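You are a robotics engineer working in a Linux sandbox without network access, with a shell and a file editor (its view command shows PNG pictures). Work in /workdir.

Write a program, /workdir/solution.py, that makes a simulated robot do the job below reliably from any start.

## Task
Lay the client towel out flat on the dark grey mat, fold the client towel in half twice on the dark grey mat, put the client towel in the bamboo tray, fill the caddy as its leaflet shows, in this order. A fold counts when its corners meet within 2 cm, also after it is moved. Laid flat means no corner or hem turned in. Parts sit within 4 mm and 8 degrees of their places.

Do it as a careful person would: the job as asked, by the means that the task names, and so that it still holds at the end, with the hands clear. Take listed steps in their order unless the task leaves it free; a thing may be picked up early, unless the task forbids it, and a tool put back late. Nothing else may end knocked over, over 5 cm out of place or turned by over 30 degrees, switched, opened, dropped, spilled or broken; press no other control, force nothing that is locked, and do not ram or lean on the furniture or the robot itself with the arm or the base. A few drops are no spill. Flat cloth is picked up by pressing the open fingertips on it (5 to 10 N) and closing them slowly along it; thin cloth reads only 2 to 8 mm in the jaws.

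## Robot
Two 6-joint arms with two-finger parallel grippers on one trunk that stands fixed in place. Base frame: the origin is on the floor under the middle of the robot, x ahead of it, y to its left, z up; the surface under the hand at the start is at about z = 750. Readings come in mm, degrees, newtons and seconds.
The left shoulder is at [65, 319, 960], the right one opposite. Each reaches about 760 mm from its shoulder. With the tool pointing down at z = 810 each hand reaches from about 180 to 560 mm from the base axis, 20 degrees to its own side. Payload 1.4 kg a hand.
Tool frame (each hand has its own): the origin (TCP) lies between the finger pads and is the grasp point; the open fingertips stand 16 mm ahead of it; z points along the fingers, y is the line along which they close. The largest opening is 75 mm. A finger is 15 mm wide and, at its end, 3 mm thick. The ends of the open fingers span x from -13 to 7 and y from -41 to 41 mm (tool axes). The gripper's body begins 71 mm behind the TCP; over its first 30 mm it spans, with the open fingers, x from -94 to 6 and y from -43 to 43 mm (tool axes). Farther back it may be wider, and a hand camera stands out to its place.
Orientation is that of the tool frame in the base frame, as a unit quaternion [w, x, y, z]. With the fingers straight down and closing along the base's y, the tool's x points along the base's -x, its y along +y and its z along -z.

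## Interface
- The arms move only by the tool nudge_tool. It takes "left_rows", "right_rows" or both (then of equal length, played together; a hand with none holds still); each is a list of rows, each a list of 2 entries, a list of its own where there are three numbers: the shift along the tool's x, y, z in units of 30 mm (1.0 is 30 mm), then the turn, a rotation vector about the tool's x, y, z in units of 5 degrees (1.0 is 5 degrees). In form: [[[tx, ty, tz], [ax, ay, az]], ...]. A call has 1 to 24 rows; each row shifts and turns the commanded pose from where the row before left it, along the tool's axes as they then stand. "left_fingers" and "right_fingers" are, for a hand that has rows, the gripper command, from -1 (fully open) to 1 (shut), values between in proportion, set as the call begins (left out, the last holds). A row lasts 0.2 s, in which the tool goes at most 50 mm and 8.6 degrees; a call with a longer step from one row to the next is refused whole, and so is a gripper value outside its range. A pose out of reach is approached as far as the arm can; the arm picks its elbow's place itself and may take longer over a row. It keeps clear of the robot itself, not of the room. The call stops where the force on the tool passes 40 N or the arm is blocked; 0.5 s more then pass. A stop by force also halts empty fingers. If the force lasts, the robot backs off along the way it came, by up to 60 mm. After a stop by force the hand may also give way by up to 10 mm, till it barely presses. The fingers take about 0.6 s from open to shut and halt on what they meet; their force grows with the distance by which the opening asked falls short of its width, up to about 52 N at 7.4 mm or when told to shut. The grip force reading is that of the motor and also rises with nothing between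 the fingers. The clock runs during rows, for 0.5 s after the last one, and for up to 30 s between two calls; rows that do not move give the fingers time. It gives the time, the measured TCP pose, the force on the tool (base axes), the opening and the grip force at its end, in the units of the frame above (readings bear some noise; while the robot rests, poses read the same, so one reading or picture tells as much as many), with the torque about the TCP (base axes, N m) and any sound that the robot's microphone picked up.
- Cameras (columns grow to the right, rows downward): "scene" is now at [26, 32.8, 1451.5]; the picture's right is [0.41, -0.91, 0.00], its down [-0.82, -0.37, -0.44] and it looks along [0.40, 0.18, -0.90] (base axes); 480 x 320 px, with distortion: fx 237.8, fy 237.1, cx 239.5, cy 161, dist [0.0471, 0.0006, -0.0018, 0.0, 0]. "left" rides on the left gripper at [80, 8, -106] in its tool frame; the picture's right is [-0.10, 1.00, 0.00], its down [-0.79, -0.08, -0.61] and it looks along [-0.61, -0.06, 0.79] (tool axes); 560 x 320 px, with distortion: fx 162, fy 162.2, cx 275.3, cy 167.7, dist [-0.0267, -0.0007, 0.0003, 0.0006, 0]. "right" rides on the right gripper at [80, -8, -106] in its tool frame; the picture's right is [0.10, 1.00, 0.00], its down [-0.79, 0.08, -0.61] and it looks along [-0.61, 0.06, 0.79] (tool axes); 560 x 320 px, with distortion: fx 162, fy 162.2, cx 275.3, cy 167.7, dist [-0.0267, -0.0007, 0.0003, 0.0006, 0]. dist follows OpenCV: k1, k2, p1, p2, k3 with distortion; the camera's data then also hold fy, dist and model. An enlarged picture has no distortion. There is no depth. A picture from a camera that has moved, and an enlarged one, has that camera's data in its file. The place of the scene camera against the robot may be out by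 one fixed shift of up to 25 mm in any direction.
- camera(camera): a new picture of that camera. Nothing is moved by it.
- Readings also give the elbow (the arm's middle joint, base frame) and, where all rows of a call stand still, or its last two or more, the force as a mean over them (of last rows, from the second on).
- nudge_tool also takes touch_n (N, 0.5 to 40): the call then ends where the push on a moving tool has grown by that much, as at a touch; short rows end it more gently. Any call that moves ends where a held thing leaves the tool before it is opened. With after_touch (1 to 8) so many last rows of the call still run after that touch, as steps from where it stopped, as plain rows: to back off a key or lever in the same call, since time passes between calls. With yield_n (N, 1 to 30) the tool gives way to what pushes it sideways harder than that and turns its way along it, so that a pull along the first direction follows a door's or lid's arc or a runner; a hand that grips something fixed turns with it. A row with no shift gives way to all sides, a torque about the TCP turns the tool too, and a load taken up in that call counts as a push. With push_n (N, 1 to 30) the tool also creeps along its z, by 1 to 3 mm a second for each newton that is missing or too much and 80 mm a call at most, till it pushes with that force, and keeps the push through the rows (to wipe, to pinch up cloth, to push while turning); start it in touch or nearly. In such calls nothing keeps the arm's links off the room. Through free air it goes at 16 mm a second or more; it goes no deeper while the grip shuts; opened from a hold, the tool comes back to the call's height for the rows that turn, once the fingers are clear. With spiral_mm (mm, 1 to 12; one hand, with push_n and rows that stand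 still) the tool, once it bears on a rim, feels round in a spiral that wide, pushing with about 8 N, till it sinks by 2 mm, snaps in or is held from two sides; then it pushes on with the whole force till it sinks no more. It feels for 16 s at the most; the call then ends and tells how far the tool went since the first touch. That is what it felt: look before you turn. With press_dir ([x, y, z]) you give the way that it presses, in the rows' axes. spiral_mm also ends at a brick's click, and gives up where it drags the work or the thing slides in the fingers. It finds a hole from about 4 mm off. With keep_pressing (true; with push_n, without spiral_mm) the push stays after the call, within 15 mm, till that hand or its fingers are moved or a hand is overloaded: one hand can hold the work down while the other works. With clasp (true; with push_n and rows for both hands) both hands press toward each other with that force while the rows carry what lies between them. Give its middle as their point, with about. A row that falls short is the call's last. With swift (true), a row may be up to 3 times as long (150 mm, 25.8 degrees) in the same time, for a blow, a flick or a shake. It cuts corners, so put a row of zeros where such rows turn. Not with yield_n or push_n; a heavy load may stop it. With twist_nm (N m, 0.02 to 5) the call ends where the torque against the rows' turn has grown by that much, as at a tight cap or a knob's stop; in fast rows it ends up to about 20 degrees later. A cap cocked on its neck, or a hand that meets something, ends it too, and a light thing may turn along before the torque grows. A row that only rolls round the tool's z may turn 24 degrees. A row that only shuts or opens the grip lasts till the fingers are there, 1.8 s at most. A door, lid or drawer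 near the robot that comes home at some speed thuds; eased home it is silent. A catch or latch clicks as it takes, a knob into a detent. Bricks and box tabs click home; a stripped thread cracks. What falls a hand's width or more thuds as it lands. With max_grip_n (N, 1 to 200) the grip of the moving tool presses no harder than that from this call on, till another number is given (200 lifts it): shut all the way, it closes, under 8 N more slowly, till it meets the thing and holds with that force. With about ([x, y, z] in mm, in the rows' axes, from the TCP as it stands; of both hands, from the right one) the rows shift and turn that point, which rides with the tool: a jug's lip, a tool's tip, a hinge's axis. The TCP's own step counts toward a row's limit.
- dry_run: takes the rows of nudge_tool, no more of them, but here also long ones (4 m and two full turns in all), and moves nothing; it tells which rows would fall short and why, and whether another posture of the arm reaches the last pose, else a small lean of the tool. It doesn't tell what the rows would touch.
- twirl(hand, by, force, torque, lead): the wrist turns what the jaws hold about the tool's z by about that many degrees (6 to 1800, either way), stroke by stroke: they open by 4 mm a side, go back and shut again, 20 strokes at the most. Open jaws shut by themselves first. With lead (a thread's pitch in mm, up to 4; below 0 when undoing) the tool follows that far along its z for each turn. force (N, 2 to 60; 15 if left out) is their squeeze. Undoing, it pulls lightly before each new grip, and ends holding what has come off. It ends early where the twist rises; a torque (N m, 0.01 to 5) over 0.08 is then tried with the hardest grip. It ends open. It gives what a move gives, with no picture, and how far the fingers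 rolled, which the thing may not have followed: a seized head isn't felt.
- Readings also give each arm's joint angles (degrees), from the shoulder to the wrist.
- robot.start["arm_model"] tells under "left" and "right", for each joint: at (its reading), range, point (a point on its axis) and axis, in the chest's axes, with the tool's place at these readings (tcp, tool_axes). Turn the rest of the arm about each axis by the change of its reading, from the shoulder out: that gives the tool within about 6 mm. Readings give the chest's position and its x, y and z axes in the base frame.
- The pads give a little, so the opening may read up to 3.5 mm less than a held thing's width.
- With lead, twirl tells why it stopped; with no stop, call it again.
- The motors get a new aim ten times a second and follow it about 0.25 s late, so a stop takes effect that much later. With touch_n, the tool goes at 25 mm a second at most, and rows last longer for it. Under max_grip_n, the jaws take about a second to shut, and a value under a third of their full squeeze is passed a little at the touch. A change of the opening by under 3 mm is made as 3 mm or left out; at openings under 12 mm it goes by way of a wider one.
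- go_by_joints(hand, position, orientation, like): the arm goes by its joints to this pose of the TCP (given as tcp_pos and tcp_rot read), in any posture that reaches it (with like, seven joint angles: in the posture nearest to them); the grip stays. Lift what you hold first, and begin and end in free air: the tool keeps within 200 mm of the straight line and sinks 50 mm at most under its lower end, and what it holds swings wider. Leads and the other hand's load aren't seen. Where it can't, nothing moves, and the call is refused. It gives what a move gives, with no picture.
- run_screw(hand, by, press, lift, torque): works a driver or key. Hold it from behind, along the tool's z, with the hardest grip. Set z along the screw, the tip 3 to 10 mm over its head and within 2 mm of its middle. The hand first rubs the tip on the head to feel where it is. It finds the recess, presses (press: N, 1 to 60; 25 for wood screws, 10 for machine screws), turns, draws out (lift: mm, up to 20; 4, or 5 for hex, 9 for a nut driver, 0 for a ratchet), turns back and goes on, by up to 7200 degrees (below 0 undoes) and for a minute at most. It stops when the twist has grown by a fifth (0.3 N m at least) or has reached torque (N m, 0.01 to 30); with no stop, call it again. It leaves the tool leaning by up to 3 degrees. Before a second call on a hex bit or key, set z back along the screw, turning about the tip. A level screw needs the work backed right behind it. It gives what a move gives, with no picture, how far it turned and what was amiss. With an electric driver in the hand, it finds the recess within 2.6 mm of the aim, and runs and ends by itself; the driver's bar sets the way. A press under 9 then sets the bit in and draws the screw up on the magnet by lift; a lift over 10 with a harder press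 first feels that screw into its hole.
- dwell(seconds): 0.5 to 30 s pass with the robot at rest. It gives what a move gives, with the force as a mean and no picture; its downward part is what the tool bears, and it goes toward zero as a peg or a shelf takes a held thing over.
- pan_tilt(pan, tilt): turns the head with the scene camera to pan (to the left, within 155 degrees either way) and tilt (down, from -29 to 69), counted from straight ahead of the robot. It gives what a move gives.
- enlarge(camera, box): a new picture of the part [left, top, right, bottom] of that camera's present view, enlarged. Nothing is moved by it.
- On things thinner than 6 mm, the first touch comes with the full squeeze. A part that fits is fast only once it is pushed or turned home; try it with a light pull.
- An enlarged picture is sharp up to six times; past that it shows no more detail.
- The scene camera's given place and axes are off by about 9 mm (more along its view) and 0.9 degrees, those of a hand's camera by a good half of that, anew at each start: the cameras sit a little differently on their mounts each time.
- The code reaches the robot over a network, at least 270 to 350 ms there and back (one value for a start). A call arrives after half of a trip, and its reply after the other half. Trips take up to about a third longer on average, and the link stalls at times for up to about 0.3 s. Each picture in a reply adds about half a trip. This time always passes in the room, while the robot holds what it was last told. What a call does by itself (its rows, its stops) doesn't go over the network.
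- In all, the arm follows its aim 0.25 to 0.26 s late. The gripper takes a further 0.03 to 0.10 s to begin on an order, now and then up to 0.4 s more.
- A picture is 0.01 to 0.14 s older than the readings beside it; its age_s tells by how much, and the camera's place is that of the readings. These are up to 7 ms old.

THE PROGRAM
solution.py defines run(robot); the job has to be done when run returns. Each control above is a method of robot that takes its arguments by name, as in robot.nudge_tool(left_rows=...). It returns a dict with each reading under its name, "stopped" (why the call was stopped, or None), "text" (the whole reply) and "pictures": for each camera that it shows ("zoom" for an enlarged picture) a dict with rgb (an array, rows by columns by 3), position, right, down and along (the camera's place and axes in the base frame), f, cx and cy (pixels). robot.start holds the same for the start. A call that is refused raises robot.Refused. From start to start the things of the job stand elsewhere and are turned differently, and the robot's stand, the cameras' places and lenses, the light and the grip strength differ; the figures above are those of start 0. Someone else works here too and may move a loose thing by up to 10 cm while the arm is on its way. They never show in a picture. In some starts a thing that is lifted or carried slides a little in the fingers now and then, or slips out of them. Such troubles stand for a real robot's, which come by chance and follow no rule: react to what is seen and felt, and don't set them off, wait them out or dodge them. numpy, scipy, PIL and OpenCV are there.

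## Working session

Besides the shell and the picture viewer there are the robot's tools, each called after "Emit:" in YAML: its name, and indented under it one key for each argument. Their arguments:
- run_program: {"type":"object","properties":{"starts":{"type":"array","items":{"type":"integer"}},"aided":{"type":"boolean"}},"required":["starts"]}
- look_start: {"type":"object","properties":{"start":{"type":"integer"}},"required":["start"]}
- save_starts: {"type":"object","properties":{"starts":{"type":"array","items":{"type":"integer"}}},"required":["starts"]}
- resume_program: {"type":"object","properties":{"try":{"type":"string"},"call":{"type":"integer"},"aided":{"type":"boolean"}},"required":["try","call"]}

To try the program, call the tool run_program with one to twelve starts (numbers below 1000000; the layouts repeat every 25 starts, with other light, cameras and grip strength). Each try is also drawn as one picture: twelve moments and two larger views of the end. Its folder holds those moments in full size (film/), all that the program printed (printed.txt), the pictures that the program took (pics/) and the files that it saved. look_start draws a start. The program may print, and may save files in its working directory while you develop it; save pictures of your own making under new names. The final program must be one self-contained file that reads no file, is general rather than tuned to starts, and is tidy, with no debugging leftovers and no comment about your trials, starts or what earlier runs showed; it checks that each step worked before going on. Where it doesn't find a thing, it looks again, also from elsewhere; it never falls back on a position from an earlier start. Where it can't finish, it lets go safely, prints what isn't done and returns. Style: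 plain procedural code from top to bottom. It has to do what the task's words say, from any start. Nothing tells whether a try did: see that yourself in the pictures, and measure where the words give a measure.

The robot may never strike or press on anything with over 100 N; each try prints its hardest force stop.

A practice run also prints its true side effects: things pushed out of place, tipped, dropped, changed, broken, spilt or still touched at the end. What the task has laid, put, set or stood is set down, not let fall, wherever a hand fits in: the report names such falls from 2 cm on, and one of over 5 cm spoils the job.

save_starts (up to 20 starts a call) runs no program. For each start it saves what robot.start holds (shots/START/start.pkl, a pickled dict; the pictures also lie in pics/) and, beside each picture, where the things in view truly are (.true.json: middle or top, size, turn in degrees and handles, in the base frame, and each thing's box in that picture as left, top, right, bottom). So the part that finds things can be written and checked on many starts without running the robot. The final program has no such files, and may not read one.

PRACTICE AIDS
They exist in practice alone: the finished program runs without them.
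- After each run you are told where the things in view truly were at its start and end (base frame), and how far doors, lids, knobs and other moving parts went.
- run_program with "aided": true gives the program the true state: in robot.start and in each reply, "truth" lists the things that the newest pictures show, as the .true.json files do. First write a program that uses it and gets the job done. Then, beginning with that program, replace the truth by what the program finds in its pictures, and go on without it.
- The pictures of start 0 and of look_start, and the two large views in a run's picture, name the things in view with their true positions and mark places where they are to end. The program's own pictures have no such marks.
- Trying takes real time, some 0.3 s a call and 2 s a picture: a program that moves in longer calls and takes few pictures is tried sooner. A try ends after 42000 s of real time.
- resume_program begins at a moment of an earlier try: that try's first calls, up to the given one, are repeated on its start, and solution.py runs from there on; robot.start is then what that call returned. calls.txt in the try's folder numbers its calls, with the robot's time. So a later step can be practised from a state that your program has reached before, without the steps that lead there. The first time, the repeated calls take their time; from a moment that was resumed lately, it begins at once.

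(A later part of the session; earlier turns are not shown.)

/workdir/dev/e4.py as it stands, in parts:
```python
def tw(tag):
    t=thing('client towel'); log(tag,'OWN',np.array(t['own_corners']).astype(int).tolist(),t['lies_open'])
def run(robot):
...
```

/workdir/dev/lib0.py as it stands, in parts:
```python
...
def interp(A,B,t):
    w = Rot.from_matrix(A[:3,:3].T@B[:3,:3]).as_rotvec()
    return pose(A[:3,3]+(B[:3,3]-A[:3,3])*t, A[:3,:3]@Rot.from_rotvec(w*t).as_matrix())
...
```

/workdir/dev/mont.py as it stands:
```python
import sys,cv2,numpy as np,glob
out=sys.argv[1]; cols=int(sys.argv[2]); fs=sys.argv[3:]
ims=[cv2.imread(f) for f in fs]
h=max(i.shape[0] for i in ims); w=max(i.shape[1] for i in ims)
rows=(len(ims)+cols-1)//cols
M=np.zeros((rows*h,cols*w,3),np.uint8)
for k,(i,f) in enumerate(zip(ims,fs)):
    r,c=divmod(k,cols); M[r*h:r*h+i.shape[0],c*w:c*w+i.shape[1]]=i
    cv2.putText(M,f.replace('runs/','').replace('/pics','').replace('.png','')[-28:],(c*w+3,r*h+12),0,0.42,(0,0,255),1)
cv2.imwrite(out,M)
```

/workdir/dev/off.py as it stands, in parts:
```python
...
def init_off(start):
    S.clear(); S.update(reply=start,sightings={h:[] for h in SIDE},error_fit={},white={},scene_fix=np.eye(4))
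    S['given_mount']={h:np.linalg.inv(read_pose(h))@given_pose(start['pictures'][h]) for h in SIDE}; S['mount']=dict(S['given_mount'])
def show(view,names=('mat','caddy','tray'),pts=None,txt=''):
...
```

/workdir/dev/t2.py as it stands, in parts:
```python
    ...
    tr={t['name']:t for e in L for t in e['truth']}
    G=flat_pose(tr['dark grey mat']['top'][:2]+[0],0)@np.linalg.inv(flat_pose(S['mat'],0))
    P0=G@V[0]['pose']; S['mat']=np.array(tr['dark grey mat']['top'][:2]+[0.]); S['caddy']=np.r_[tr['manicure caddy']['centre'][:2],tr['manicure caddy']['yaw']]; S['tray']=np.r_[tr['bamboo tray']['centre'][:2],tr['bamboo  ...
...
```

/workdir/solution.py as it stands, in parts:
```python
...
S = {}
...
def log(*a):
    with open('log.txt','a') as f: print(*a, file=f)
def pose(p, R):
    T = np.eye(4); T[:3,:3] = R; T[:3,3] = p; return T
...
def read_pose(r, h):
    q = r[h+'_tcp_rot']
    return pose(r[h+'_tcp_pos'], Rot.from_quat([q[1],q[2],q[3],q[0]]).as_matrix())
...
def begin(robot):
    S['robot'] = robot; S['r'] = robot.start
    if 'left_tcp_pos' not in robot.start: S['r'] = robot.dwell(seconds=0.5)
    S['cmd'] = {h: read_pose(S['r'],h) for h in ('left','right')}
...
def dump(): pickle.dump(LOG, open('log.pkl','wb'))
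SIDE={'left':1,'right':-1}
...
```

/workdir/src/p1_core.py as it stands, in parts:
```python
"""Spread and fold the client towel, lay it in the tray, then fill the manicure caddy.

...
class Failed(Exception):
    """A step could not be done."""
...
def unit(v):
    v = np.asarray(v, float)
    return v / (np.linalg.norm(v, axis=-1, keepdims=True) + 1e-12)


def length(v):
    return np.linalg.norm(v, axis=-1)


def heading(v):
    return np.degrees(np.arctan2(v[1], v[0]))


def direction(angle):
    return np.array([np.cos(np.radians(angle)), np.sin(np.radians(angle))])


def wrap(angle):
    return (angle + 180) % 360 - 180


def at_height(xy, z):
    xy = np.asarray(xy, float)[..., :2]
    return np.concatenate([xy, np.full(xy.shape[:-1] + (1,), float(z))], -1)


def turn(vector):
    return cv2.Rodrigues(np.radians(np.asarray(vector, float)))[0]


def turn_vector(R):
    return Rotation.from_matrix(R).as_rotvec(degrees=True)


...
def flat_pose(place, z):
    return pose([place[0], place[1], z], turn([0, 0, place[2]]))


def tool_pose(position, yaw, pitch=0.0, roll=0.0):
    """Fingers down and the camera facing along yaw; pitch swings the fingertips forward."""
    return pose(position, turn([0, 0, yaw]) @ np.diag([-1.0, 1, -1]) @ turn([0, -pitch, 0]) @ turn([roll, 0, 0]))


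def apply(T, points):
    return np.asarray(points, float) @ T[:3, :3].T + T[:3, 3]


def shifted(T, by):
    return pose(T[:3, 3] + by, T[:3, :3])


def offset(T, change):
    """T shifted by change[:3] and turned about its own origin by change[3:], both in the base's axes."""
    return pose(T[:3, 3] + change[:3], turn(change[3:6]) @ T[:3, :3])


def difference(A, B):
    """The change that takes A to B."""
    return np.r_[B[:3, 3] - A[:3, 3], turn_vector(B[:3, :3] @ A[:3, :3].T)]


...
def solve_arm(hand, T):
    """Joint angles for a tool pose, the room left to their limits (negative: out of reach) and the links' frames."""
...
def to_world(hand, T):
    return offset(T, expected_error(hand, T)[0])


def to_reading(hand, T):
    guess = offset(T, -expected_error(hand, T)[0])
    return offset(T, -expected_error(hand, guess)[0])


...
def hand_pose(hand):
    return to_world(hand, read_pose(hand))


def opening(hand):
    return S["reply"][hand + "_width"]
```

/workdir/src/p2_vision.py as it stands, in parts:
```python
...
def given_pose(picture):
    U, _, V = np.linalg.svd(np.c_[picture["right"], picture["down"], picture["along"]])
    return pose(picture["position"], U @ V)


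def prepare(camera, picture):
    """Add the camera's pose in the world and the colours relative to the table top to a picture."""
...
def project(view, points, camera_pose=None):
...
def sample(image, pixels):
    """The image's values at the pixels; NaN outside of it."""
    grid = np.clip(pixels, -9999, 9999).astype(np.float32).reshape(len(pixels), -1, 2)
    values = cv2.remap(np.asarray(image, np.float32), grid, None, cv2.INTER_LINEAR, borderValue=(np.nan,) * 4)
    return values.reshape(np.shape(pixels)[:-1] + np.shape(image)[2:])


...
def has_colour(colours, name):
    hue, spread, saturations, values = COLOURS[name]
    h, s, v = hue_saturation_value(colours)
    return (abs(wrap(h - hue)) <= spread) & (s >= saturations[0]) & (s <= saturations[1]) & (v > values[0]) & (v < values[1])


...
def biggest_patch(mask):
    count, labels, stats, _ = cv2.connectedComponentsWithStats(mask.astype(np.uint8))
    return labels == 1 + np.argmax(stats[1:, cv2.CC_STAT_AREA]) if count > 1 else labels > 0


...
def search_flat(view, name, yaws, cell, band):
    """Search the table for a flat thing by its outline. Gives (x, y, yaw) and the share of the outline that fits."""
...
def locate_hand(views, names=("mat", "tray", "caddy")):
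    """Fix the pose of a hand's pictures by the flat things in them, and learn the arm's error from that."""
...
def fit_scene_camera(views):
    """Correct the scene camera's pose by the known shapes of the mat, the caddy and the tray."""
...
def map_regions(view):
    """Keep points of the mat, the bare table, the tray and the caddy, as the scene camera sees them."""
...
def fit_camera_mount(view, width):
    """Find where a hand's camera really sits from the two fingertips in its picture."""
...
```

```bash
cd /workdir && cat > src/p3_motion.py <<'E'

# ---------------------------------------------------------------- moving the arms

def act(control, **arguments):
    reply = getattr(S["robot"], control)(**arguments)
    if "left_tcp_pos" in reply:
        S["reply"] = reply
    record(control, arguments, reply)  # dev
    return reply


def outward(hand, position):
    """The heading from an arm's foot to a position."""
    return heading(np.asarray(position)[:2] - [60, 300 * SIDE[hand]])


def leaning_pose(point, yaw, lean=(0, 0), ahead=0.0):
    """The tool turned to yaw, its fingertips swung towards the vector lean; point lies ahead of the TCP."""
    R = turn([lean[1], -lean[0], 0]) @ tool_pose(UP, yaw)[:3, :3]
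    return pose(point - ahead * R[:, 2], R)


def yaw_and_lean(hand, T):
    """The reverse of leaning_pose, with the yaw counted as the wrist has to turn."""
    lean = unit(T[:2, 2]) * np.degrees(np.arccos(np.clip(-T[2, 2], -1, 1)))
    out = outward(hand, T[:3, 3])
    return np.r_[out + wrap(heading(-turn([-lean[1], lean[0], 0]) @ T[:3, 0]) - out), lean]


def blend(hand, A, B, share):
    angles = (1 - share) * yaw_and_lean(hand, A) + share * yaw_and_lean(hand, B)
    return leaning_pose((1 - share) * A[:3, 3] + share * B[:3, 3], angles[0], angles[1:])


def in_reach(hand, T, margin=3.0):
    return solve_arm(hand, to_reading(hand, T))[1] > margin


def plan_rows(paths, step):
    """The commanded poses, row by row, that take the hands through their poses in the world together."""
    aims = {hand: [S["aim"][hand]] for hand in paths}
    for goals in zip(*paths.values()):
        legs = {hand: (aims[hand][-1], offset(to_reading(hand, T), S["trim"][hand])) for hand, T in zip(paths, goals)}
        count = int(max(max(length(B[:3, 3] - A[:3, 3]) / step, length(yaw_and_lean(hand, B) - yaw_and_lean(hand, A)) / 6)
                        for hand, (A, B) in legs.items())) + 1
        for hand, (A, B) in legs.items():
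            aims[hand] += [blend(hand, A, B, (k + 1) / count) for k in range(count)]
    return aims


def move(paths, step=30, hold=0, width=None, **options):
    """Take one or both hands through poses in the world. Returns whether the move ended at a touch."""
    paths = {hand: path if isinstance(path, list) else [path] for hand, path in paths.items()}
    aims = {hand: poses + poses[-1:] * hold for hand, poses in plan_rows(paths, step).items()}
    for hand, poses in aims.items():
        if min(solve_arm(hand, T)[1] for T in poses[1:]) < min(-1, solve_arm(hand, poses[0])[1]):
            note("unreachable", hand, [(T[:3, 3], solve_arm(hand, T)[:2]) for T in poses if solve_arm(hand, T)[1] < -1][:1])  # dev
            raise Failed("the %s arm cannot reach a pose" % hand)
        S["goal"][hand] = paths[hand][-1]
    for first in range(0, len(poses) - 1, 24):
        arguments = dict(options)
        for hand in aims:
            part = aims[hand][first:first + 25]
            steps = [np.linalg.inv(A) @ B for A, B in zip(part, part[1:])]
            arguments[hand + "_rows"] = [[(D[:3, 3] / 30).tolist(), (turn_vector(D[:3, :3]) / 5).tolist()] for D in steps]
            if width is not None:
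                arguments[hand + "_fingers"] = float(1 - width / 37.5)
        reply = act("nudge_tool", **arguments)
        for hand in aims:
            part = aims[hand][first:first + 25]
            S["aim"][hand] = part[-1]
            if reply["stopped"] or "push_n" in options or "out of reach" in reply["text"]:
                follow_stop(hand, part)
        if reply["stopped"]:
            if "touch_n" not in options:
                raise Failed("a move was stopped: " + reply["stopped"])
            return True
    return False


def follow_stop(hand, aims):
    """Work out where the commanded pose has ended up when a call did not simply play its rows."""
    here = read_pose(hand)
    near = min((blend(hand, A, B, share) for A, B in zip(aims, aims[1:]) for share in (0, .25, .5, .75, 1)),
               key=lambda T: length(difference(T, here)))
    S["aim"][hand] = shifted(near, UP * (here[2, 3] - near[2, 3]))
    S["goal"][hand] = to_world(hand, offset(S["aim"][hand], -S["trim"][hand]))
    S["adrift"][hand] = True


def shift(hands, by, **options):
    return move({hand: shifted(S["goal"][hand], by) for hand in hands}, **options)


def settle(hands, tolerance=1.5, tries=3):
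    """Trim the commands until the soft joints have really brought the hands to their goals."""
    for _ in range(tries):
        misses = {hand: difference(hand_pose(hand), S["goal"][hand]) for hand in hands}
        off = [hand for hand in hands if length(misses[hand][:3]) > tolerance or length(misses[hand][3:]) > 1.5 * tolerance]
        if not off:
            return
        for hand in off:
            S["trim"][hand] = np.clip(S["trim"][hand] + 0.9 * misses[hand], -TRIM_LIMIT, TRIM_LIMIT)
        shift(off, 0, hold=1)


def travel(hand, T, width=None):
    """Bring a hand to a pose over everything that stands on the table: up, across and down."""
    start = S["goal"][hand]
    S["trim"][hand] = np.zeros(6)
    if start[2, 3] < TRAVEL_Z - 1:
        move({hand: raised(hand, start)})
    if S["adrift"][hand]:
        x, y, z, w = Rotation.from_matrix(S["aim"][hand][:3, :3]).as_quat()
        act("go_by_joints", hand=hand, position=S["aim"][hand][:3, 3].tolist(), orientation=[w, x, y, z],
            like=S["reply"][hand + "_joint angles"])
        S["adrift"][hand] = False
    start, above = S["goal"][hand], raised(hand, T)
    foot, path = np.array([60, 300 * SIDE[hand]]), []
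    for share in np.linspace(0, 1, 2 + int(abs(outward(hand, above[:3, 3]) - outward(hand, start[:3, 3])) / 25))[1:]:
        angle, radius = ((1 - share) * a + share * b for a, b in ([outward(hand, P[:3, 3]) for P in (start, above)],
                                                                  [length(P[:2, 3] - foot) for P in (start, above)]))
        path.append(blend(hand, start, above, share))
        path[-1][:2, 3] = foot + radius * direction(angle)
    move({hand: path + [T]}, step=42, width=width)


def raised(hand, T):
    """T at travelling height, drawn in as far as the arm needs for that."""
    T = shifted(T, UP * max(0, TRAVEL_Z - T[2, 3]))
    for _ in range(8):
        if not in_reach(hand, T):
            T = shifted(T, at_height(-6 * direction(outward(hand, T[:3, 3])), 0))
    return T


def park(hands=("right", "left")):
    """Take the hands out of the scene camera's view of the table."""
    for hand in hands:
        if length(difference(S["goal"][hand], PARKED[hand])) > 5:
            travel(hand, PARKED[hand])


TRAVEL_Z = 900.0
TRIM_LIMIT = np.array([15, 15, 15, 3, 3, 3])
PARKED = {"left": tool_pose([60, 620, 980], 90), "right": tool_pose([290, -330, 980], 0)}


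# ---------------------------------------------------------------- looking

def look(camera):
    view = prepare(camera, act("camera", camera=camera)["pictures"][camera])
    keep(view)  # dev
    return view


def zoom(view, points, least=0):
    """An enlarged picture of the part of a view that holds the points."""
    size = np.array(view["rgb"].shape[1::-1])
    pixels = np.clip(project(view, np.reshape(points, (-1, 3))), 0, size)
    half = size / 2 * np.clip(max((np.ptp(pixels, axis=0) / size).max(), least / size[0]), 1 / 6, 1)
    middle = np.clip((pixels.min(0) + pixels.max(0)) / 2, half, size - half)
    reply = act("enlarge", camera=view["camera"], box=[int(v) for v in np.r_[middle - half, middle + half]])
    close = prepare(view["camera"], reply["pictures"]["zoom"])
    keep(close)  # dev
    return close


def box_around(name, margin):
    points, _, z = RIMS[name]
    return apply(flat_pose(S[name], z), at_height(SQUARE * (points[:, :2].max(0) + margin), 0))


SQUARE = np.array([[-1.0, -1], [1, -1], [1, 1], [-1, 1]])


def survey_table():
    """Find the mat, the tray and the caddy with the scene camera, and correct that camera by them."""
    park()
    for pan, tilt in ((32, 56), (24, 52), (40, 58), (30, 62)):
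        act("pan_tilt", pan=pan, tilt=tilt)
        view, scores = look("scene"), []
        for name, yaws, cell, band in (("mat", range(-10, 11), 3, 8), ("tray", range(-90, 90, 3), 3, 6),
                                       ("caddy", range(-180, 180, 4), 2.5, 5)):
            S[name], score = search_flat(view, name, yaws, cell, band)
            scores.append(score)
        note("survey", S["mat"], S["tray"], S["caddy"], np.array(scores) * 100)  # dev
        if min(scores) > 0.2 and fit_scene_camera([zoom(view, box_around(name, 25)) for name in RIMS]):
            map_regions(prepare("scene", view))
            return
    raise Failed("the mat, the tray and the caddy were not all found")


def calibrate_hand(hand, stations):
    """Take pictures from several poses over the mat to learn the camera's seat and the arm's errors."""
    views, seated = [], False
    for x, y, z, yaw, pitch in stations:
        travel(hand, tool_pose([x, y, z], yaw, pitch), width=75)
        shift([hand], 0, hold=1)
        views.append(look(hand))
        if not seated:
            mount = fit_camera_mount(zoom(views[-1], hand_pose(hand)[:3, 3], least=170), opening(hand))
            if mount is not None:
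                S["mount"][hand], seated = mount, True
        while seated and views:
            locate_hand([prepare(hand, views.pop())])
    if len(S["sightings"][hand]) < 2:
        raise Failed("the %s hand could not be located" % hand)
E
cat > dev/hooks.py <<'E'

# ================================================================ dev hooks
import pickle, time, os, traceback
np.set_printoptions(precision=1, suppress=True, linewidth=200, legacy='1.25')
DEV = dict(calls=0, truth={}, t0=time.time())
def note(*a):
    a = [round(float(x), 2) if isinstance(x, (float, np.floating)) else x for x in a]
    with open('log.txt', 'a') as f: print('%d|%.0fs' % (DEV['calls'], S['reply']['time']), *a, file=f)
def record(control, arguments, reply):
    DEV['calls'] += 1
    for t in reply.get('truth') or []: DEV['truth'][t['name']] = t
    extra = [l for l in reply['text'].split('\n') if l and not l.startswith(('time', 'left', 'right', 'chest', 'head', 'stopped', 'scene', 'zoom', 'picture'))]
    if control not in ('camera', 'enlarge') and extra: note('TEXT', control, str(extra)[:300])
    if reply.get('stopped') and 'as much as was asked' not in reply['stopped']: note('STOP', reply['stopped'][:200])
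def keep(view):
    os.makedirs('v', exist_ok=True)
    view['id'] = DEV['calls']
    pickle.dump(dict(view={k: v for k, v in view.items() if k not in ('image', 'bare')}, truth=DEV['truth'], S=small_state()), open('v/%d.pkl' % DEV['calls'], 'wb'))
def small_state():
    s = {k: v for k, v in S.items() if k not in ('robot', 'error_fit')}
    s['reply'] = {k: v for k, v in S['reply'].items() if k != 'pictures'}
    return s
def checkpoint(name):
    act('dwell', seconds=0.5)
    pickle.dump((small_state(), S['error_fit'], DEV), open('cp_%s.pkl' % name, 'wb')); note('CHECKPOINT', name, 'wall', int(time.time() - DEV['t0']))
def restore(robot, name):
    import glob
    best = None
    for f in glob.glob('/workdir/runs/*/cp_%s.pkl' % name):
        s, fit, d = pickle.load(open(f, 'rb'))
        e = sum(np.abs(np.subtract(s['reply'][k], robot.start[k])).sum() for k in ('left_tcp_pos', 'right_tcp_pos', 'time'))
        if best is None or e < best[0]: best = e, s, fit, d, f
    S.update(best[1], robot=robot, error_fit=best[2], reply=robot.start); DEV.update(best[3], t0=time.time()); note('restored', best[4], best[0])
def true_frame():
    return flat_pose(S['mat'], 0) @ np.linalg.inv(flat_pose(DEV['truth']['dark grey mat']['top'][:2] + [0], 0))
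def true_corners():
    return apply(true_frame(), DEV['truth']['client towel']['own_corners'])
def tw(tag):
    if 'client towel' in DEV['truth']:
        C = true_corners()
        note('TOWEL', tag, C.round().astype(int).tolist(), 'open', DEV['truth']['client towel']['lies_open'], 'top', DEV['truth']['client towel']['top_z'], 'sides', length((C - np.roll(C, -1, 0))[:, :2]).round())
def save(tag, view, pts=None):
    m = np.ascontiguousarray(view['rgb'][..., ::-1])
    if pts is not None:
        for k, u in enumerate(project(view, at_height(np.reshape(pts, (-1, np.shape(pts)[-1])), 753) if np.shape(pts)[-1] == 2 else np.reshape(pts, (-1, 3)))):
            cv2.circle(m, (int(u[0]), int(u[1])), 2, (0, 0, 255))
    cv2.imwrite('s_%03d_%s.png' % (DEV['calls'], tag), m)
E
cat > dev/build.sh <<'E'
#!/bin/bash
# usage: dev/build.sh experiment.py
cd /workdir; cat src/p*.py dev/hooks.py "$@" > solution.py; python3 -m py_compile solution.py
E
cat > src/p9_main.py <<'E'

# ---------------------------------------------------------------- the job

def begin(robot):
    S.clear()
    S.update(robot=robot, reply=robot.start, white={}, scene_fix=np.eye(4), error_fit={})
    for key in ("sightings", "given_mount", "mount", "aim", "goal", "trim", "adrift"):
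        S[key] = {}
    for hand in SIDE:
        S["aim"][hand] = S["goal"][hand] = read_pose(hand)
        S["mount"][hand] = S["given_mount"][hand] = np.linalg.inv(read_pose(hand)) @ given_pose(robot.start["pictures"][hand])
        S["sightings"][hand], S["trim"][hand], S["adrift"][hand] = [], np.zeros(6), True


def get_bearings():
    survey_table()
    y = S["mat"][1]
    calibrate_hand("left", [(300, y + 50, 920, 0, 0), (380, y + 300, 930, 35, 0), (480, y, 900, 0, 15),
                            (380, y + 80, 900, -70, 0), (380, y - 80, 900, 60, 0)])
    park()
    calibrate_hand("right", [(300, -20, 920, 20, 0), (280, 110, 900, 20, 10), (330, 130, 900, 90, 25)])
    park()
E
python3 - <<'E'
exec(open('/workdir/dev/off.py').read())
L=pickle.load(open('/workdir/runs/009_start8/log.pkl','rb'))[1:]
for e in L:
    if e['tag']=='sweep':
        S['reply']=e['r']; h=e['cam']; T=read_pose(h); print(h,solve_arm(h,T)[0],np.array(e['r'][h+'_joint angles']), yaw_and_lean(h,T), abs(blend(h,T,T,.3)-T).max().round(6))
E
```

```text
left [-38.7  44.3  54.4  81.   89.8  -3.5] [-38.6  44.2   0.   54.7  80.9  89.7  -3.4] [35.2  0.4 -0. ] 0.0
left [  0.2   4.4 113.9  61.9  89.7  -0.3] [  0.2   4.4   0.  114.   61.8  89.6  -0.4] [-0.6 -0.2 -0.3] 0.0
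left [  2.   15.8 104.7  59.5  89.7 -67.5] [  1.9  15.8   0.  104.7  59.5  89.8 -67.6] [-69.5  -0.   -0.3] 0.0
left [14.9 20.5 98.9 61.1 89.6 74.5] [15.  20.6  0.  98.8 61.3 89.7 74.6] [59.6 -0.7 -0.2] 0.0
left [ 6.5 34.9 75.9 54.4 92.2  6.8] [ 6.5 35.   0.  75.9 54.4 92.2  6.8] [ 0.6 14.9  0.5] 0.0
right [46.5 30.6 79.  69.9 89.8 26. ] [46.5 30.7  0.  79.  69.9 89.8 26. ] [20.5  0.1  0.5] 0.0
right [60.8 47.  55.9 69.5 96.1 39.9] [60.8 47.   0.  55.9 69.5 96.1 39.9] [20.5  9.   3.6] 0.0
right [ 56.   44.   62.6  52.7  76.8 -31.1] [ 56.   43.9   0.   62.8  52.5  76.8 -31. ] [89.5  0.2 24.4] 0.0
right [47.6 51.4 52.3 41.5 88.1 -2.5] [47.6 51.4  0.  52.4 41.4 88.2 -2.4] [50.6 22.  27. ] 0.0
```

```bash
cd /workdir && cat > src/p4_grip.py <<'E'

# ---------------------------------------------------------------- room for the gripper

def gripper_points(width):
    """Points all over the fingers, the gripper's body, its camera and the wrist, in the tool's frame."""
    levels, backs, thicknesses = np.array(FINGER, float)[::-1].T
    points = [[x, sign * (width / 2 + y), z] for z in range(16, -72, -8) for sign in (1, -1)
              for x in np.linspace(7, np.interp(z, levels, backs), 3 + (16 - z) // 12) for y in (0, np.interp(z, levels, thicknesses))]
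    points += [[x, y, z] for x in range(-94, 7, 20) for y in range(-45, 46, 18) for z in (-71, -100, -130)]
    points += [[x, y, z] for x, z in ((50, -120), (77, -108), (90, -101), (103, -116)) for y in (-19, 0, 19)]
    points += [[*(80 * direction(angle) - [44, 0]), z] for angle in range(0, 360, 20) for z in (-155, -225)]
    return np.array(points)


def obstacles(but=()):
    """Boxes (pose, half sizes) round all that a hand must not touch, apart from the table."""
    boxes = {"stand": (pose([0, 0, 800]), [168, 420, 93]),
             "caddy": (flat_pose(S["caddy"], CADDY_Z - 16), [CADDY_SIZE[0] / 2, CADDY_SIZE[1] / 2, 16])}
    for k, side in enumerate([[1, 0], [-1, 0], [0, 1], [0, -1]]):
        middle = np.r_[np.multiply(side, TRAY_SIZE) / 2 - 3 * np.array(side), 0]
        boxes["rim", k] = flat_pose(S["tray"], TABLE_Z + 10) @ pose(middle), np.r_[np.where(side, 3, np.divide(TRAY_SIZE, 2)), 10]
    return [box for name, box in boxes.items() if name not in but]


def clearance(points, boxes):
    gaps = [abs((points - T[:3, 3]) @ T[:3, :3]) - half for T, half in boxes]
    return min((length(np.maximum(gap, 0)) + np.minimum(gap.max(-1), 0)).min() for gap in gaps)
E
cat > src/p5_towel.py <<'E'

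# ---------------------------------------------------------------- the towel

def towel_outline(view, z=TABLE_Z + 3):
    """The towel's outline on the table, anticlockwise, with a point about every mm."""
    origin = S["mat"][:2] - [260, 560]
    ground = at_height(np.stack(np.meshgrid(np.arange(560), np.arange(900), indexing="ij"), -1) + origin, z)
    mask = has_colour(sample(view["image"], project(view, ground)), "towel").astype(np.uint8)
    mask = biggest_patch(cv2.morphologyEx(mask, cv2.MORPH_OPEN, np.ones((3, 3), np.uint8)))
    if mask.sum() < 3000:
        raise Failed("the towel is not in sight")
    outline = max(cv2.findContours(mask.astype(np.uint8), cv2.RETR_EXTERNAL, cv2.CHAIN_APPROX_NONE)[0], key=len)[:, 0, ::-1] + origin
    return outline if cv2.contourArea(outline.astype(np.float32), True) > 0 else outline[::-1]


def see_towel(tag=""):
    park()
    view = look("scene")
    outline = towel_outline(view)
    view = zoom(view, at_height(outline[::10, None] + 35 * SQUARE, TABLE_Z))
    outline = towel_outline(view)
    tw(tag); note("area", int(cv2.contourArea(outline.astype(np.float32)))); save(tag, view, true_corners() if DEV["truth"] else None)  # dev
    return outline


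def cloth_pose(hand, tip, yaw, width, turns=(0, 180), freedom=60):
    """A free pose in reach with the fingertips at tip, as upright and as near to one of the wished yaws as can be."""
    points, boxes = gripper_points(width), obstacles()
    options = [(abs(extra) + 1.5 * abs(pitch) + 0.1 * abs(wrap(yaw + flip - outward(hand, tip))), yaw + flip + extra, pitch)
               for flip in turns for extra in range(-freedom, freedom + 1, 10) for pitch in range(-20, 46, 5)]
    for _, angle, pitch in sorted(options):
        T = leaning_pose(tip, angle, pitch * direction(angle), 16)
        if in_reach(hand, shifted(T, -10 * UP)) and in_reach(hand, shifted(T, 60 * UP)) and clearance(apply(T, points), boxes) > 5:
            return T
    raise Failed("the %s hand has no room at the towel" % hand)


def pinch(hand, T, width):
    """Press the open fingertips on the cloth and close them along it."""
    travel(hand, shifted(T, 90 * UP), width=75)
    shift([hand], 0, hold=1)
    locate_hand([look(hand)])
    move({hand: shifted(T, 22 * UP)}, width=width, hold=1)
    settle([hand], 2)
    move({hand: shifted(T, -12 * UP)}, step=4, touch_n=6)
    a = hand_pose(hand)  # dev
    shift([hand], 0, hold=7, width=0, push_n=6)
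    note("pinch", hand, T[:3, 3], yaw_and_lean(hand, T), "touch", difference(T, a)[:3], "shut", difference(T, hand_pose(hand))[:3], "w", opening(hand))  # dev
    return opening(hand) > 1


def aloft(hand, point, yaw):
    """The least leaning pose in reach that holds the cloth at a point in the air."""
    out = outward(hand, point)
    for lean in range(0, 76, 5):
        T = leaning_pose(point, out + np.clip(wrap(yaw - out), -100, 100), lean * direction(out), 16)
        if in_reach(hand, T, 6):
            return T
    raise Failed("the %s arm cannot hold the towel there" % hand)


def let_go(hands, width=30):
    shift(hands, 0, hold=2, width=width)
    shift(hands, 50 * UP, step=15)


def inside(outline, point, depth):
    """A point that far inside the outline from a point on it, and the heading of the way in."""
    near = outline[abs(length(outline - point) - 35) < 5]
    k = np.argmin(length(outline - point))
    before, after = (unit(outline[(k + n) % len(outline)] - point) for n in (-40, 40))
    way = heading(after) + (heading(before) - heading(after)) % 360 / 2
    return point + depth * direction(way), way
E
cat > dev/x1.py <<'E'

def hang(outline, tip, end, way, twist):
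    p, into = inside(outline, tip, 22)
    T = cloth_pose('left', at_height(p, TABLE_Z), into + 180, 45)
    if not pinch('left', T, 45): raise Failed('missed')
    y0 = yaw_and_lean('left', T)[0]
    top = end + 390 * direction(way)
    Tend = cloth_pose('left', at_height(end, TABLE_Z + 8), twist, 45, turns=(0,), freedom=90)
    y1 = yaw_and_lean('left', Tend)[0]
    mid = outline.mean(0)
    move({'left': [shifted(T, 60 * UP), aloft('left', at_height(mid, 1050), y0), aloft('left', at_height(mid*.5+top*.5, 1255), y1)]}, step=25)
    move({'left': aloft('left', at_height(top, 1255), y1)}, step=12, hold=5)
    v = look('scene'); tw('hung'); save('hung', v)
    move({'left': [aloft('left', at_height(top, 1215), y1)] + [aloft('left', at_height(top + s * (end - top), 1215 - s * 440), y1) for s in (.25, .5, .75)] + [shifted(Tend, 15 * UP), Tend]}, step=22)
    let_go(['left'])

def spread(outline, picks, end, line, depth, span=None, width=36, inset=18, along=None):
    grips = {}
    was = heading(picks['left'] - picks['right'])
    for hand in ('right', 'left'):
        p, into = inside(outline, picks[hand], inset)
        grips[hand] = cloth_pose(hand, at_height(p, TABLE_Z), was, width, turns=(0,), freedom=90)
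    for hand in ('right', 'left'):
        if not pinch(hand, grips[hand], width): raise Failed('missed')
    tips = {hand: apply(hand_pose(hand), [0, 0, 16]) for hand in SIDE}
    span = span or length(tips['left'] - tips['right'])
    ends = {'right': end, 'left': end + span * direction(line)}
    back = direction(line - 90)
    yaws = {hand: yaw_and_lean(hand, grips[hand])[0] + wrap(line - was) for hand in SIDE}
    last = {hand: cloth_pose(hand, at_height(ends[hand], TABLE_Z + 8), yaws[hand], width, turns=(0,), freedom=90) for hand in SIDE}
    note('span', span, {h: yaw_and_lean(h, last[h]) for h in SIDE})
    move({hand: shifted(grips[hand], 60 * UP) for hand in SIDE}, step=20)
    m0 = (tips['left'] + tips['right'])[:2] / 2; m1 = (ends['left'] + ends['right']) / 2 + back * (depth + 40)
    path = {hand: [] for hand in SIDE}
    for s, z in ((0, 950), (0, 790 + depth), (.33, 790 + depth), (.67, 790 + depth), (1, 790 + depth)):
        for hand in SIDE:
            a = was + s * wrap(line - was)
            path[hand].append(aloft(hand, at_height(m0 + s * (m1 - m0) + SIDE[hand] * span / 2 * direction(a), z), yaws[hand] + wrap(a - line)))
    move(path, step=20, hold=5)
    v = look('scene'); tw('held'); save('held', v)
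    move({hand: [aloft(hand, at_height(ends[hand] + back * (s * depth + 40), 765 + s * (depth - 20)), yaws[hand]) for s in (1, .67, .33)] + [shifted(last[hand], 10 * UP), last[hand]] for hand in SIDE}, step=20)
    let_go(list(SIDE))

def run(robot):
    begin(robot)
    try:
        get_bearings(); checkpoint('a')
        o = see_towel('heap')
        yA = max(box_around('tray', 0)[:, 1].max(), S['mat'][1] - 235) + 25
        A = np.array([270, yA])
        tip = o[np.argmax(o @ unit([1, .3]))]
        hang(o, tip, A, 45, -110 if int(S['caddy'][0]) % 2 else 0)
        o = see_towel('kite'); checkpoint('b')
        a = o[np.argmin(o @ direction(45))]; c = o[np.argmax(length(o - a))]
        ring = o[abs(length(o - a) - 265) < 2]; d = (ring - a) @ direction(heading(c - a) + 90)
        note('kite', a, c, d.min(), d.max())
        p = ring[np.argmax(d)]
        spread(o, {'right': a, 'left': p}, A + [15, 0], 68, 280)
        o = see_towel('half'); checkpoint('c')
        a = o[np.argmin(o @ direction(34))]; d = o[np.argmax(o @ direction(-40))]
        note('half', a, d, length(a - d))
        spread(o, {'right': a, 'left': d}, np.array([240, yA]), 90, 290)
        o = see_towel('flat'); checkpoint('d')
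    except Exception:
        note(traceback.format_exc()[-400:])
E
dev/build.sh dev/x1.py 2>&1 || (chmod +x dev/build.sh && dev/build.sh dev/x1.py)
```

```text
bash: line 264: dev/build.sh: Permission denied
```

Emit:
run_program:
  starts: [1,9,14,19]
  aided: true

```text
start 1: the program ran to its end; ended at 198 s after 95 calls; force stops 0; side effects: none; picture: runs/010_start1/film.png
truly, at the start (base frame, mm): client towel middle [330.0, 221.0, 779.0], its own corners [[244.0, 164.0, 753.0], [350.0, 249.0, 753.0], [447.0, 294.0, 753.0], [231.0, 186.0, 778.0]], 19% lying open; dark grey mat top [380.0, 250.0, 750.0], turned -90.0 degrees; bamboo tray top [374.0, -22.0, 754.0], turned -83.0 degrees; manicure caddy middle [504.0, 531.0, 770.0], turned 98.0 degrees; base coat bottle middle [237.0, 513.0, 797.0], turned -139.0 degrees; cherry polish bottle middle [340.0, 447.0, 764.0], turned 1.0 degrees; top coat bottle middle [315.0, 669.0, 797.0], turned -155.0 degrees; nail prep bottle middle [372.0, 688.0, 797.0], turned -40.0 degrees; small oil bottle middle [390.0, 607.0, 797.0], turned 10.0 degrees; hand cream tube middle [476.0, 748.0, 764.0], turned 175.0 degrees; nail dusting brush middle [223.0, 581.0, 796.0], turned 89.0 degrees; bamboo tray middle [374.0, -22.0, 760.0], turned -83.0 degrees; caddy board middle [373.0, 594.0, 754.0], turned -91.0 degrees
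truly, at the end (base frame, mm): client towel middle [455.0, 292.0, 759.0], its own corners [[550.0, 314.0, 753.0], [551.0, 234.0, 760.0], [301.0, 106.0, 765.0], [632.0, 283.0, 762.0]], 47% lying open; dark grey mat top [380.0, 250.0, 750.0], turned -90.0 degrees; bamboo tray top [374.0, -22.0, 754.0], turned -83.0 degrees; manicure caddy middle [504.0, 531.0, 770.0], turned 98.0 degrees; base coat bottle middle [237.0, 513.0, 797.0], turned -139.0 degrees; cherry polish bottle middle [340.0, 447.0, 764.0], turned 1.0 degrees; top coat bottle middle [315.0, 669.0, 797.0], turned -155.0 degrees; nail prep bottle middle [372.0, 688.0, 797.0], turned -40.0 degrees; small oil bottle middle [390.0, 607.0, 797.0], turned 10.0 degrees; hand cream tube middle [476.0, 748.0, 764.0], turned 175.0 degrees; nail dusting brush middle [223.0, 581.0, 796.0], turned 89.0 degrees; caddy board middle [373.0, 594.0, 754.0], turned -91.0 degrees; bamboo tray middle [374.0, -22.0, 760.0], turned -83.0 degrees

start 9: the program ran to its end; ended at 86 s after 51 calls; force stops 0; side effects: client towel is still touched; picture: runs/010_start9/film.png
truly, at the start (base frame, mm): client towel middle [300.0, 162.0, 778.0], its own corners [[223.0, 94.0, 753.0], [318.0, 191.0, 753.0], [424.0, 236.0, 753.0], [208.0, 112.0, 773.0]], 18% lying open; dark grey mat top [380.0, 150.0, 750.0], turned -90.0 degrees; bamboo tray top [333.0, -106.0, 754.0], turned -94.0 degrees; manicure caddy middle [488.0, 493.0, 770.0], turned -94.0 degrees; base coat bottle middle [348.0, 523.0, 797.0], turned 9.0 degrees; cherry polish bottle middle [383.0, 418.0, 797.0], turned -44.0 degrees; top coat bottle middle [337.0, 591.0, 797.0], turned 151.0 degrees; nail prep bottle middle [389.0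, 588.0, 797.0], turned 160.0 degrees; small oil bottle middle [270.0, 578.0, 797.0], turned 111.0 degrees; hand cream tube middle [313.0, 426.0, 800.0], turned 48.0 degrees; nail dusting brush middle [241.0, 522.0, 796.0], turned 92.0 degrees; bamboo tray middle [333.0, -106.0, 760.0], turned -94.0 degrees; caddy board middle [388.0, 501.0, 754.0], turned -94.0 degrees
truly, at the end (base frame, mm): client towel middle [301.0, 162.0, 777.0], its own corners [[223.0, 94.0, 753.0], [318.0, 191.0, 753.0], [419.0, 247.0, 751.0], [208.0, 112.0, 773.0]], 18% lying open; dark grey mat top [380.0, 150.0, 750.0], turned -90.0 degrees; bamboo tray top [333.0, -106.0, 754.0], turned -94.0 degrees; manicure caddy middle [488.0, 493.0, 770.0], turned -94.0 degrees; base coat bottle middle [348.0, 523.0, 797.0], turned 9.0 degrees; cherry polish bottle middle [383.0, 418.0, 797.0], turned -44.0 degrees; top coat bottle middle [337.0, 591.0, 797.0], turned 151.0 degrees; nail prep bottle middle [389.0, 588.0, 797.0], turned 160.0 degrees; small oil bottle middle [270.0, 578.0, 797.0], turned 111.0 degrees; hand cream tube middle [313.0, 426.0, 800.0], turned 48.0 degrees; nail dusting brush middle [241.0, 522.0, 796.0], turned 92.0 degrees; caddy board middle [388.0, 501.0, 754.0], turned -94.0 degrees; bamboo tray middle [333.0, -106.0, 760.0], turned -94.0 degrees; caddy leaflet middle [687.0, 545.0, 883.0], turned -93.0 degrees

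start 14: the program ran to its end; ended at 21 s after 13 calls; force stops 0; side effects: none; picture: runs/010_start14/film.png
truly, at the start (base frame, mm): client towel middle [292.0, 234.0, 778.0], its own corners [[223.0, 158.0, 753.0], [306.0, 264.0, 753.0], [402.0, 325.0, 753.0], [206.0, 173.0, 775.0]], 18% lying open; dark grey mat top [380.0, 300.0, 750.0], turned -90.0 degrees; bamboo tray top [384.0, -39.0, 754.0], turned -118.0 degrees; manicure caddy middle [455.0, 650.0, 770.0], turned -90.0 degrees; base coat bottle middle [224.0, 488.0, 764.0], turned 0.0 degrees; cherry polish bottle middle [287.0, 572.0, 797.0], turned 179.0 degrees; top coat bottle middle [225.0, 688.0, 797.0], turned 82.0 degrees; nail prep bottle middle [347.0, 562.0, 797.0], turned -108.0 degrees; small oil bottle middle [363.0, 645.0, 797.0], turned 28.0 degrees; hand cream tube middle [220.0, 637.0, 800.0], turned -129.0 degrees; nail dusting brush middle [290.0, 625.0, 796.0], turned -48.0 degrees; bamboo tray middle [384.0, -39.0, 760.0], turned -118.0 degrees; caddy board middle [355.0, 650.0, 754.0], turned -90.0 degrees
truly, at the end (base frame, mm): client towel middle [292.0, 234.0, 778.0], its own corners [[223.0, 158.0, 753.0], [306.0, 264.0, 753.0], [402.0, 325.0, 753.0], [206.0, 173.0, 775.0]], 18% lying open; dark grey mat top [380.0, 300.0, 750.0], turned -90.0 degrees; bamboo tray top [384.0, -39.0, 754.0], turned -118.0 degrees; manicure caddy middle [455.0, 650.0, 770.0], turned -90.0 degrees; base coat bottle middle [224.0, 488.0, 764.0], turned 0.0 degrees; cherry polish bottle middle [287.0, 572.0, 797.0], turned 179.0 degrees; top coat bottle middle [225.0, 688.0, 797.0], turned 82.0 degrees; nail prep bottle middle [347.0, 562.0, 797.0],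 turned -108.0 degrees; small oil bottle middle [363.0, 645.0, 797.0], turned 28.0 degrees; hand cream tube middle [220.0, 637.0, 800.0], turned -129.0 degrees; nail dusting brush middle [290.0, 625.0, 796.0], turned -48.0 degrees; caddy board middle [355.0, 650.0, 754.0], turned -90.0 degrees; bamboo tray middle [384.0, -39.0, 760.0], turned -118.0 degrees; caddy leaflet middle [652.0, 598.0, 883.0], turned -89.0 degrees

start 19: the program ran to its end; ended at 197 s after 94 calls; force stops 0; side effects: none; picture: runs/010_start19/film.png
truly, at the start (base frame, mm): client towel middle [301.0, 191.0, 779.0], its own corners [[218.0, 129.0, 753.0], [320.0, 218.0, 753.0], [421.0, 263.0, 753.0], [203.0, 151.0, 786.0]], 18% lying open; dark grey mat top [380.0, 250.0, 750.0], turned -90.0 degrees; bamboo tray top [317.0, -33.0, 754.0], turned -87.0 degrees; manicure caddy middle [462.0, 565.0, 770.0], turned -92.0 degrees; base coat bottle middle [234.0, 579.0, 797.0], turned 126.0 degrees; cherry polish bottle middle [332.0, 500.0, 797.0], turned 130.0 degrees; top coat bottle middle [462.0, 762.0, 764.0], turned -179.0 degrees; nail prep bottle middle [321.0, 690.0, 797.0], turned 47.0 degrees; small oil bottle middle [210.0, 632.0, 797.0], turned -153.0 degrees; hand cream tube middle [360.0, 575.0, 800.0], turned 8.0 degrees; nail dusting brush middle [219.0, 511.0, 796.0], turned -141.0 degrees; bamboo tray middle [317.0, -33.0, 760.0], turned -87.0 degrees; caddy board middle [366.0, 600.0, 754.0], turned -88.0 degrees
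truly, at the end (base frame, mm): client towel middle [434.0, 240.0, 759.0], its own corners [[530.0, 367.0, 753.0], [539.0, 53.0, 755.0], [275.0, 84.0, 754.0], [467.0, 298.0, 753.0]], 68% lying open; dark grey mat top [380.0, 250.0, 750.0], turned -90.0 degrees; bamboo tray top [317.0, -33.0, 754.0], turned -87.0 degrees; manicure caddy middle [462.0, 565.0, 770.0], turned -92.0 degrees; base coat bottle middle [234.0, 579.0, 797.0], turned 126.0 degrees; cherry polish bottle middle [332.0, 500.0, 797.0], turned 130.0 degrees; top coat bottle middle [462.0, 762.0, 764.0], turned -179.0 degrees; nail prep bottle middle [321.0, 690.0, 797.0], turned 47.0 degrees; small oil bottle middle [210.0, 632.0, 797.0], turned -153.0 degrees; hand cream tube middle [360.0, 575.0, 800.0], turned 8.0 degrees; nail dusting brush middle [219.0, 511.0, 796.0], turned -141.0 degrees; bamboo tray middle [317.0, -33.0, 760.0], turned -87.0 degrees; caddy board middle [366.0, 600.0, 754.0], turned -88.0 degrees
```

```bash
cd /workdir && for d in runs/010_*; do echo == $d; grep -v "locate\|mount\|survey\| scene" $d/log.txt | cut -c1-250; done
```

```text
== runs/010_start1
39|70s CHECKPOINT a wall 54
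41|70s TOWEL heap [[220, 157, 753], [324, 243, 753], [420, 290, 753], [206, 178, 778]] open 0.19 top 850.0 sides [136. 107. 241.  26.]
41|70s area 21220
48|86s pinch left [405.5 276.3 766. ] [45.4  0.   0. ] touch [-2.2 -0.9  4.5] shut [-2.8 -0.7  2.8] w 2.7
52|98s TOWEL hung [[467, 405, 778], [637, 368, 989], [551, 395, 1270], [461, 352, 916]] open 0.12 top 1270.0 sides [174.  90. 100.  53.]
61|117s TOWEL kite [[470, 385, 753], [466, 199, 753], [226, 63, 776], [365, 266, 753]] open 0.49 top 781.0 sides [186. 276. 246. 159.]
61|117s area 56921
62|120s CHECKPOINT b wall 163
62|120s kite [214.  72.] [484. 385.] -103.9 101.65
69|138s pinch right [223.5  87.3 766. ] [81.6  0.   0. ] touch [-1.5 -1.2  7.2] shut [-1.3 -2.1  6. ] w 6.6
78|159s pinch left [314.4 317.6 766. ] [71.6  0.   0. ] touch [ 0.3 -0.4  6.9] shut [ 3.  -2.7  5.4] w 7.4
78|159s span 248.28 {'left': array([68.,  0.,  0.]), 'right': array([78. ,  2.1,  9.8])}
82|171s TOWEL held [[656, 280, 912], [663, 178, 900], [564, -7, 1057], [669, 249, 830]] open 0.13 top 1087.0 sides [102. 210. 277.  33.]
94|195s TOWEL half [[523, 312, 753], [525, 232, 760], [278, 100, 765], [605, 282, 762]] open 0.47 top 790.0 sides [ 80. 281. 375.  88.]
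94|195s area 55803
95|198s CHECKPOINT c wall 413
95|198s half [277. 102.] [610. 285.] 379.97
95|198s unreachable right [(array([317.2, 108.3, 859.8]), (array([55.7, 74.2, 13.8, 91.7, 91.5, 30. ]), -3.6685122824855085))]
95|198s in pinch
    travel(hand, shifted(T, 90 * UP), width=75)
    ~~~~~~^^^^^^^^^^^^^^^^^^^^^^^^^^^^^^^^^^^^^
  File "solution.py", line 616, in travel
    move({hand: path + [T]}, step=42, width=width)
    ~~~~^^^^^^^^^^^^^^^^^^^^^^^^^^^^^^^^^^^^^^^^^^
  File "solution.py", line 549, in move
    raise Failed("the %s arm cannot reach a pose" % hand)
<run_path>.Failed: the right arm cannot reach a pose

== runs/010_start14
13|20s unreachable left [(array([382.1, 599.5, 928.9]), (array([-42.2,  57.1,  31.5,  91.7,  89.6,  -8.7]), -3.742817066951716))]
13|20s  tool_pose([x, y, z], yaw, pitch), width=75)
    ~~~~~~^^^^^^^^^^^^^^^^^^^^^^^^^^^^^^^^^^^^^^^^^^^^^^^^^^
  File "solution.py", line 616, in travel
    move({hand: path + [T]}, step=42, width=width)
    ~~~~^^^^^^^^^^^^^^^^^^^^^^^^^^^^^^^^^^^^^^^^^^
  File "solution.py", line 549, in move
    raise Failed("the %s arm cannot reach a pose" % hand)
<run_path>.Failed: the left arm cannot reach a pose

== runs/010_start19
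39|68s CHECKPOINT a wall 52
41|68s TOWEL heap [[212, 100, 753], [313, 191, 753], [413, 238, 753], [197, 122, 786]] open 0.18 top 848.0 sides [135. 111. 245.  27.]
41|68s area 20763
48|83s pinch left [394.4 227.2 766. ] [32.5  0.   0. ] touch [ 0.6 -0.9  6.6] shut [ 0.4 -0.8  5.3] w 5.3
52|97s TOWEL hung [[586, 434, 818], [606, 375, 1033], [550, 337, 1235], [559, 337, 909]] open 0.11 top 1252.0 sides [ 62.  68.   9. 100.]
62|125s TOWEL kite [[561, 407, 755], [432, 157, 753], [249, 63, 753], [448, 220, 753]] open 0.47 top 794.0 sides [281. 206. 254. 218.]
62|125s area 55049
63|128s CHECKPOINT b wall 192
63|128s kite [247.  64.] [559. 410.] -96.39 51.61
70|142s pinch right [259.6  76.9 766. ] [59.1  0.   0. ] touch [-0.3  0.4  4. ] shut [-0.2 -0.5  2.2] w 3.6
77|157s pinch left [400.4 285.6 766. ] [59.1  0.   0. ] touch [-1.3 -0.3 11.6] shut [ 0.7 -0.4 11. ] w 4.9
77|157s span 252.29 {'left': array([68.,  0.,  0.]), 'right': array([68.,  0.,  0.])}
81|167s TOWEL held [[678, 275, 893], [594, -11, 843], [565, -50, 1058], [670, 210, 951]] open 0.19 top 1084.0 sides [299.  48. 280.  66.]
93|194s TOWEL half [[520, 344, 753], [534, 30, 755], [270, 56, 754], [458, 274, 753]] open 0.68 top 790.0 sides [314. 266. 288.  93.]
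93|194s area 80579
94|197s CHECKPOINT c wall 384
94|197s half [269.  57.] [538.  30.] 270.35
94|197s unreachable right [(array([281.3, 102.9, 859. ]), (array([59.3, 74.9, 13.8, 95.5, 84.4, -1.3]), -7.491275296511077))]
94|197s in pinch
    travel(hand, shifted(T, 90 * UP), width=75)
    ~~~~~~^^^^^^^^^^^^^^^^^^^^^^^^^^^^^^^^^^^^^
  File "solution.py", line 616, in travel
    move({hand: path + [T]}, step=42, width=width)
    ~~~~^^^^^^^^^^^^^^^^^^^^^^^^^^^^^^^^^^^^^^^^^^
  File "solution.py", line 549, in move
    raise Failed("the %s arm cannot reach a pose" % hand)
<run_path>.Failed: the right arm cannot reach a pose

== runs/010_start9
29|43s    rejected
42|70s CHECKPOINT a wall 54
44|70s TOWEL heap [[236, 96, 753], [331, 193, 753], [437, 238, 753], [221, 114, 773]] open 0.18 top 845.0 sides [136. 115. 249.  23.]
44|70s area 21211
51|86s pinch left [415.7 233.5 766. ] [14.5  0.   0. ] touch [  0.1   0.9 -11.4] shut [ -0.3   1.6 -17.5] w 0.0
51|86s Traceback (most recent call last):
  File "solution.py", line 920, in run
    hang(o, tip, A, 45, -110 if int(S['caddy'][0]) % 2 else 0)
    ~~~~^^^^^^^^^^^^^^^^^^^^^^^^^^^^^^^^^^^^^^^^^^^^^^^^^^^^^^
  File "solution.py", line 873, in hang
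    if not pinch('left', T, 45): raise Failed('missed')
                                 ^^^^^^^^^^^^^^^^^^^^^^
<run_path>.Failed: missed
```

```bash
cd /workdir && grep "locate\|mount\|survey\| scene\|rej" runs/010_start9/log.txt | cut -c1-200;  grep "survey\| scene" runs/010_start1/log.txt runs/010_start19/log.txt; python3 dev/mont.py my/a.png 4 runs/010_start1/s_*{hung,kite,held,half}.png runs/010_start19/s_*{hung,kite,held,half}.png
```

```text
6|11s survey [393. 152.   0.] [ 348. -112.   -3.] [505.  497.5 -96. ] [44.9 86.9 66.3]
9|11s scene [ 2.4 12.1 -9.4 -0.3 -0.  -0.1 -4.8 -2.5  1.7 -0.9  9.2 -1.3] {'mat': 169, 'caddy': 412, 'tray': 113}
13|20s mount left 74.9 [-20.   -4.6  15.9   6.2  -0.1 -12. ] 756.1
17|25s mount left 74.9 [-19.8  -5.8  13.6   6.4  -0.1 -12.5] 832.2
21|30s mount left 74.9 [-19.4  -5.6  13.5   6.6  -0.1 -12.7] 861.0
25|36s mount left 74.9 [-19.2  -5.5  13.4   6.7  -0.1 -12.9] 879.4
29|43s mount left 74.9 [-21.9  -1.  -12.6   0.4  -0.2  -1. ] 9.9
29|43s locate left [0. 0. 0. 0. 0. 0.] [ 10.2 -25.8  -7.8   1.   -0.8   1.8] [ 11.5 -23.   -8.    0.1  -0.6   1.3] {'mat': 29, 'tray': 42, 'caddy': 0} 1
29|43s locate left [  9.5 -21.2  -8.4  -0.   -0.7   1.3] [-2.8  7.1 -8.  -0.3 -0.3  0.1] [-3.2  3.1 -6.4  0.1  0.   0.1] {'mat': 46, 'tray': 0, 'caddy': 0} 1
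29|43s locate left [  8.8 -20.6 -13.9  -0.8  -0.9   1.2] [0. 0. 0. 0. 0. 0.] [-11.3  13.3  -6.3   0.2  -0.4  -0.3] {'mat': 54, 'tray': 24, 'caddy': 6} 18
29|43s locate left [ -9.3  -4.2 -18.4   0.8  -1.    1.2] [ 21.7  16.1 -43.9 -10.1   4.3  -1.2] [ 5.1  1.8  3.9  0.4 -0.8 -0. ] {'mat': 45, 'tray': 0, 'caddy': 0} 1
29|43s locate left [  1.3 -13.2 -15.4  -0.8  -1.4   1.3] [0. 0. 0. 0. 0. 0.] [-0.1  0.1  0.   0.   0.   0. ] {'mat': 0, 'tray': 0, 'caddy': 2} 0
29|43s    rejected
34|54s mount right 74.9 [-0.6  5.2  0.  -0.1 -0.   0.1] 0.4
34|54s locate right [0. 0. 0. 0. 0. 0.] [15.8 -4.8 -0.9 -0.5  1.4 -1.7] [16.6  1.6  4.3 -1.2  2.1 -2.1] {'mat': 84, 'tray': 71, 'caddy': 110} 1
37|58s locate right [20.   1.   2.3 -1.5  1.7 -2. ] [0. 0. 0. 0. 0. 0.] [-5.9 -2.7 -1.8  0.6  0.3 -0.1] {'mat': 63, 'tray': 48, 'caddy': 1} 3
40|64s locate right [14.7 -1.9 -0.6 -1.4  2.4 -1.9] [0. 0. 0. 0. 0. 0.] [-0.1 -2.3 -2.8 -0.5  0.3  0.1] {'mat': 63, 'tray': 0, 'caddy': 1} 1
47|76s locate left [ -1.3  -7.5 -19.2  -0.3  -1.7   1.2] [0. 0. 0. 0. 0. 0.] [ 2.4 -4.4 -0.5  0.6 -0.1 -1.1] {'mat': 23, 'tray': 17, 'caddy': 14} 24
runs/010_start1/log.txt:6|11s survey [354. 245.   1.] [354. -34.   9.] [475.  522.5 100. ] [40.7 90.6 73. ]
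runs/010_start1/log.txt:9|11s scene [-4.  -6.  -9.8  0.7 -0.4  0.5 -2.8  5.7 -0.8 -1.5  9.1 -0.6] {'mat': 139, 'caddy': 451, 'tray': 120}
runs/010_start19/log.txt:6|11s survey [372. 224.   1.] [315. -67.   3.] [445.  537.5 -92. ] [39.8 83.7 79.5]
runs/010_start19/log.txt:9|11s scene [ 5.7 -8.2 -8.1  0.9  0.1  0.2  2.7  2.3  1.3 -1.4  8.5  0.8] {'mat': 125, 'caddy': 472, 'tray': 80}
```

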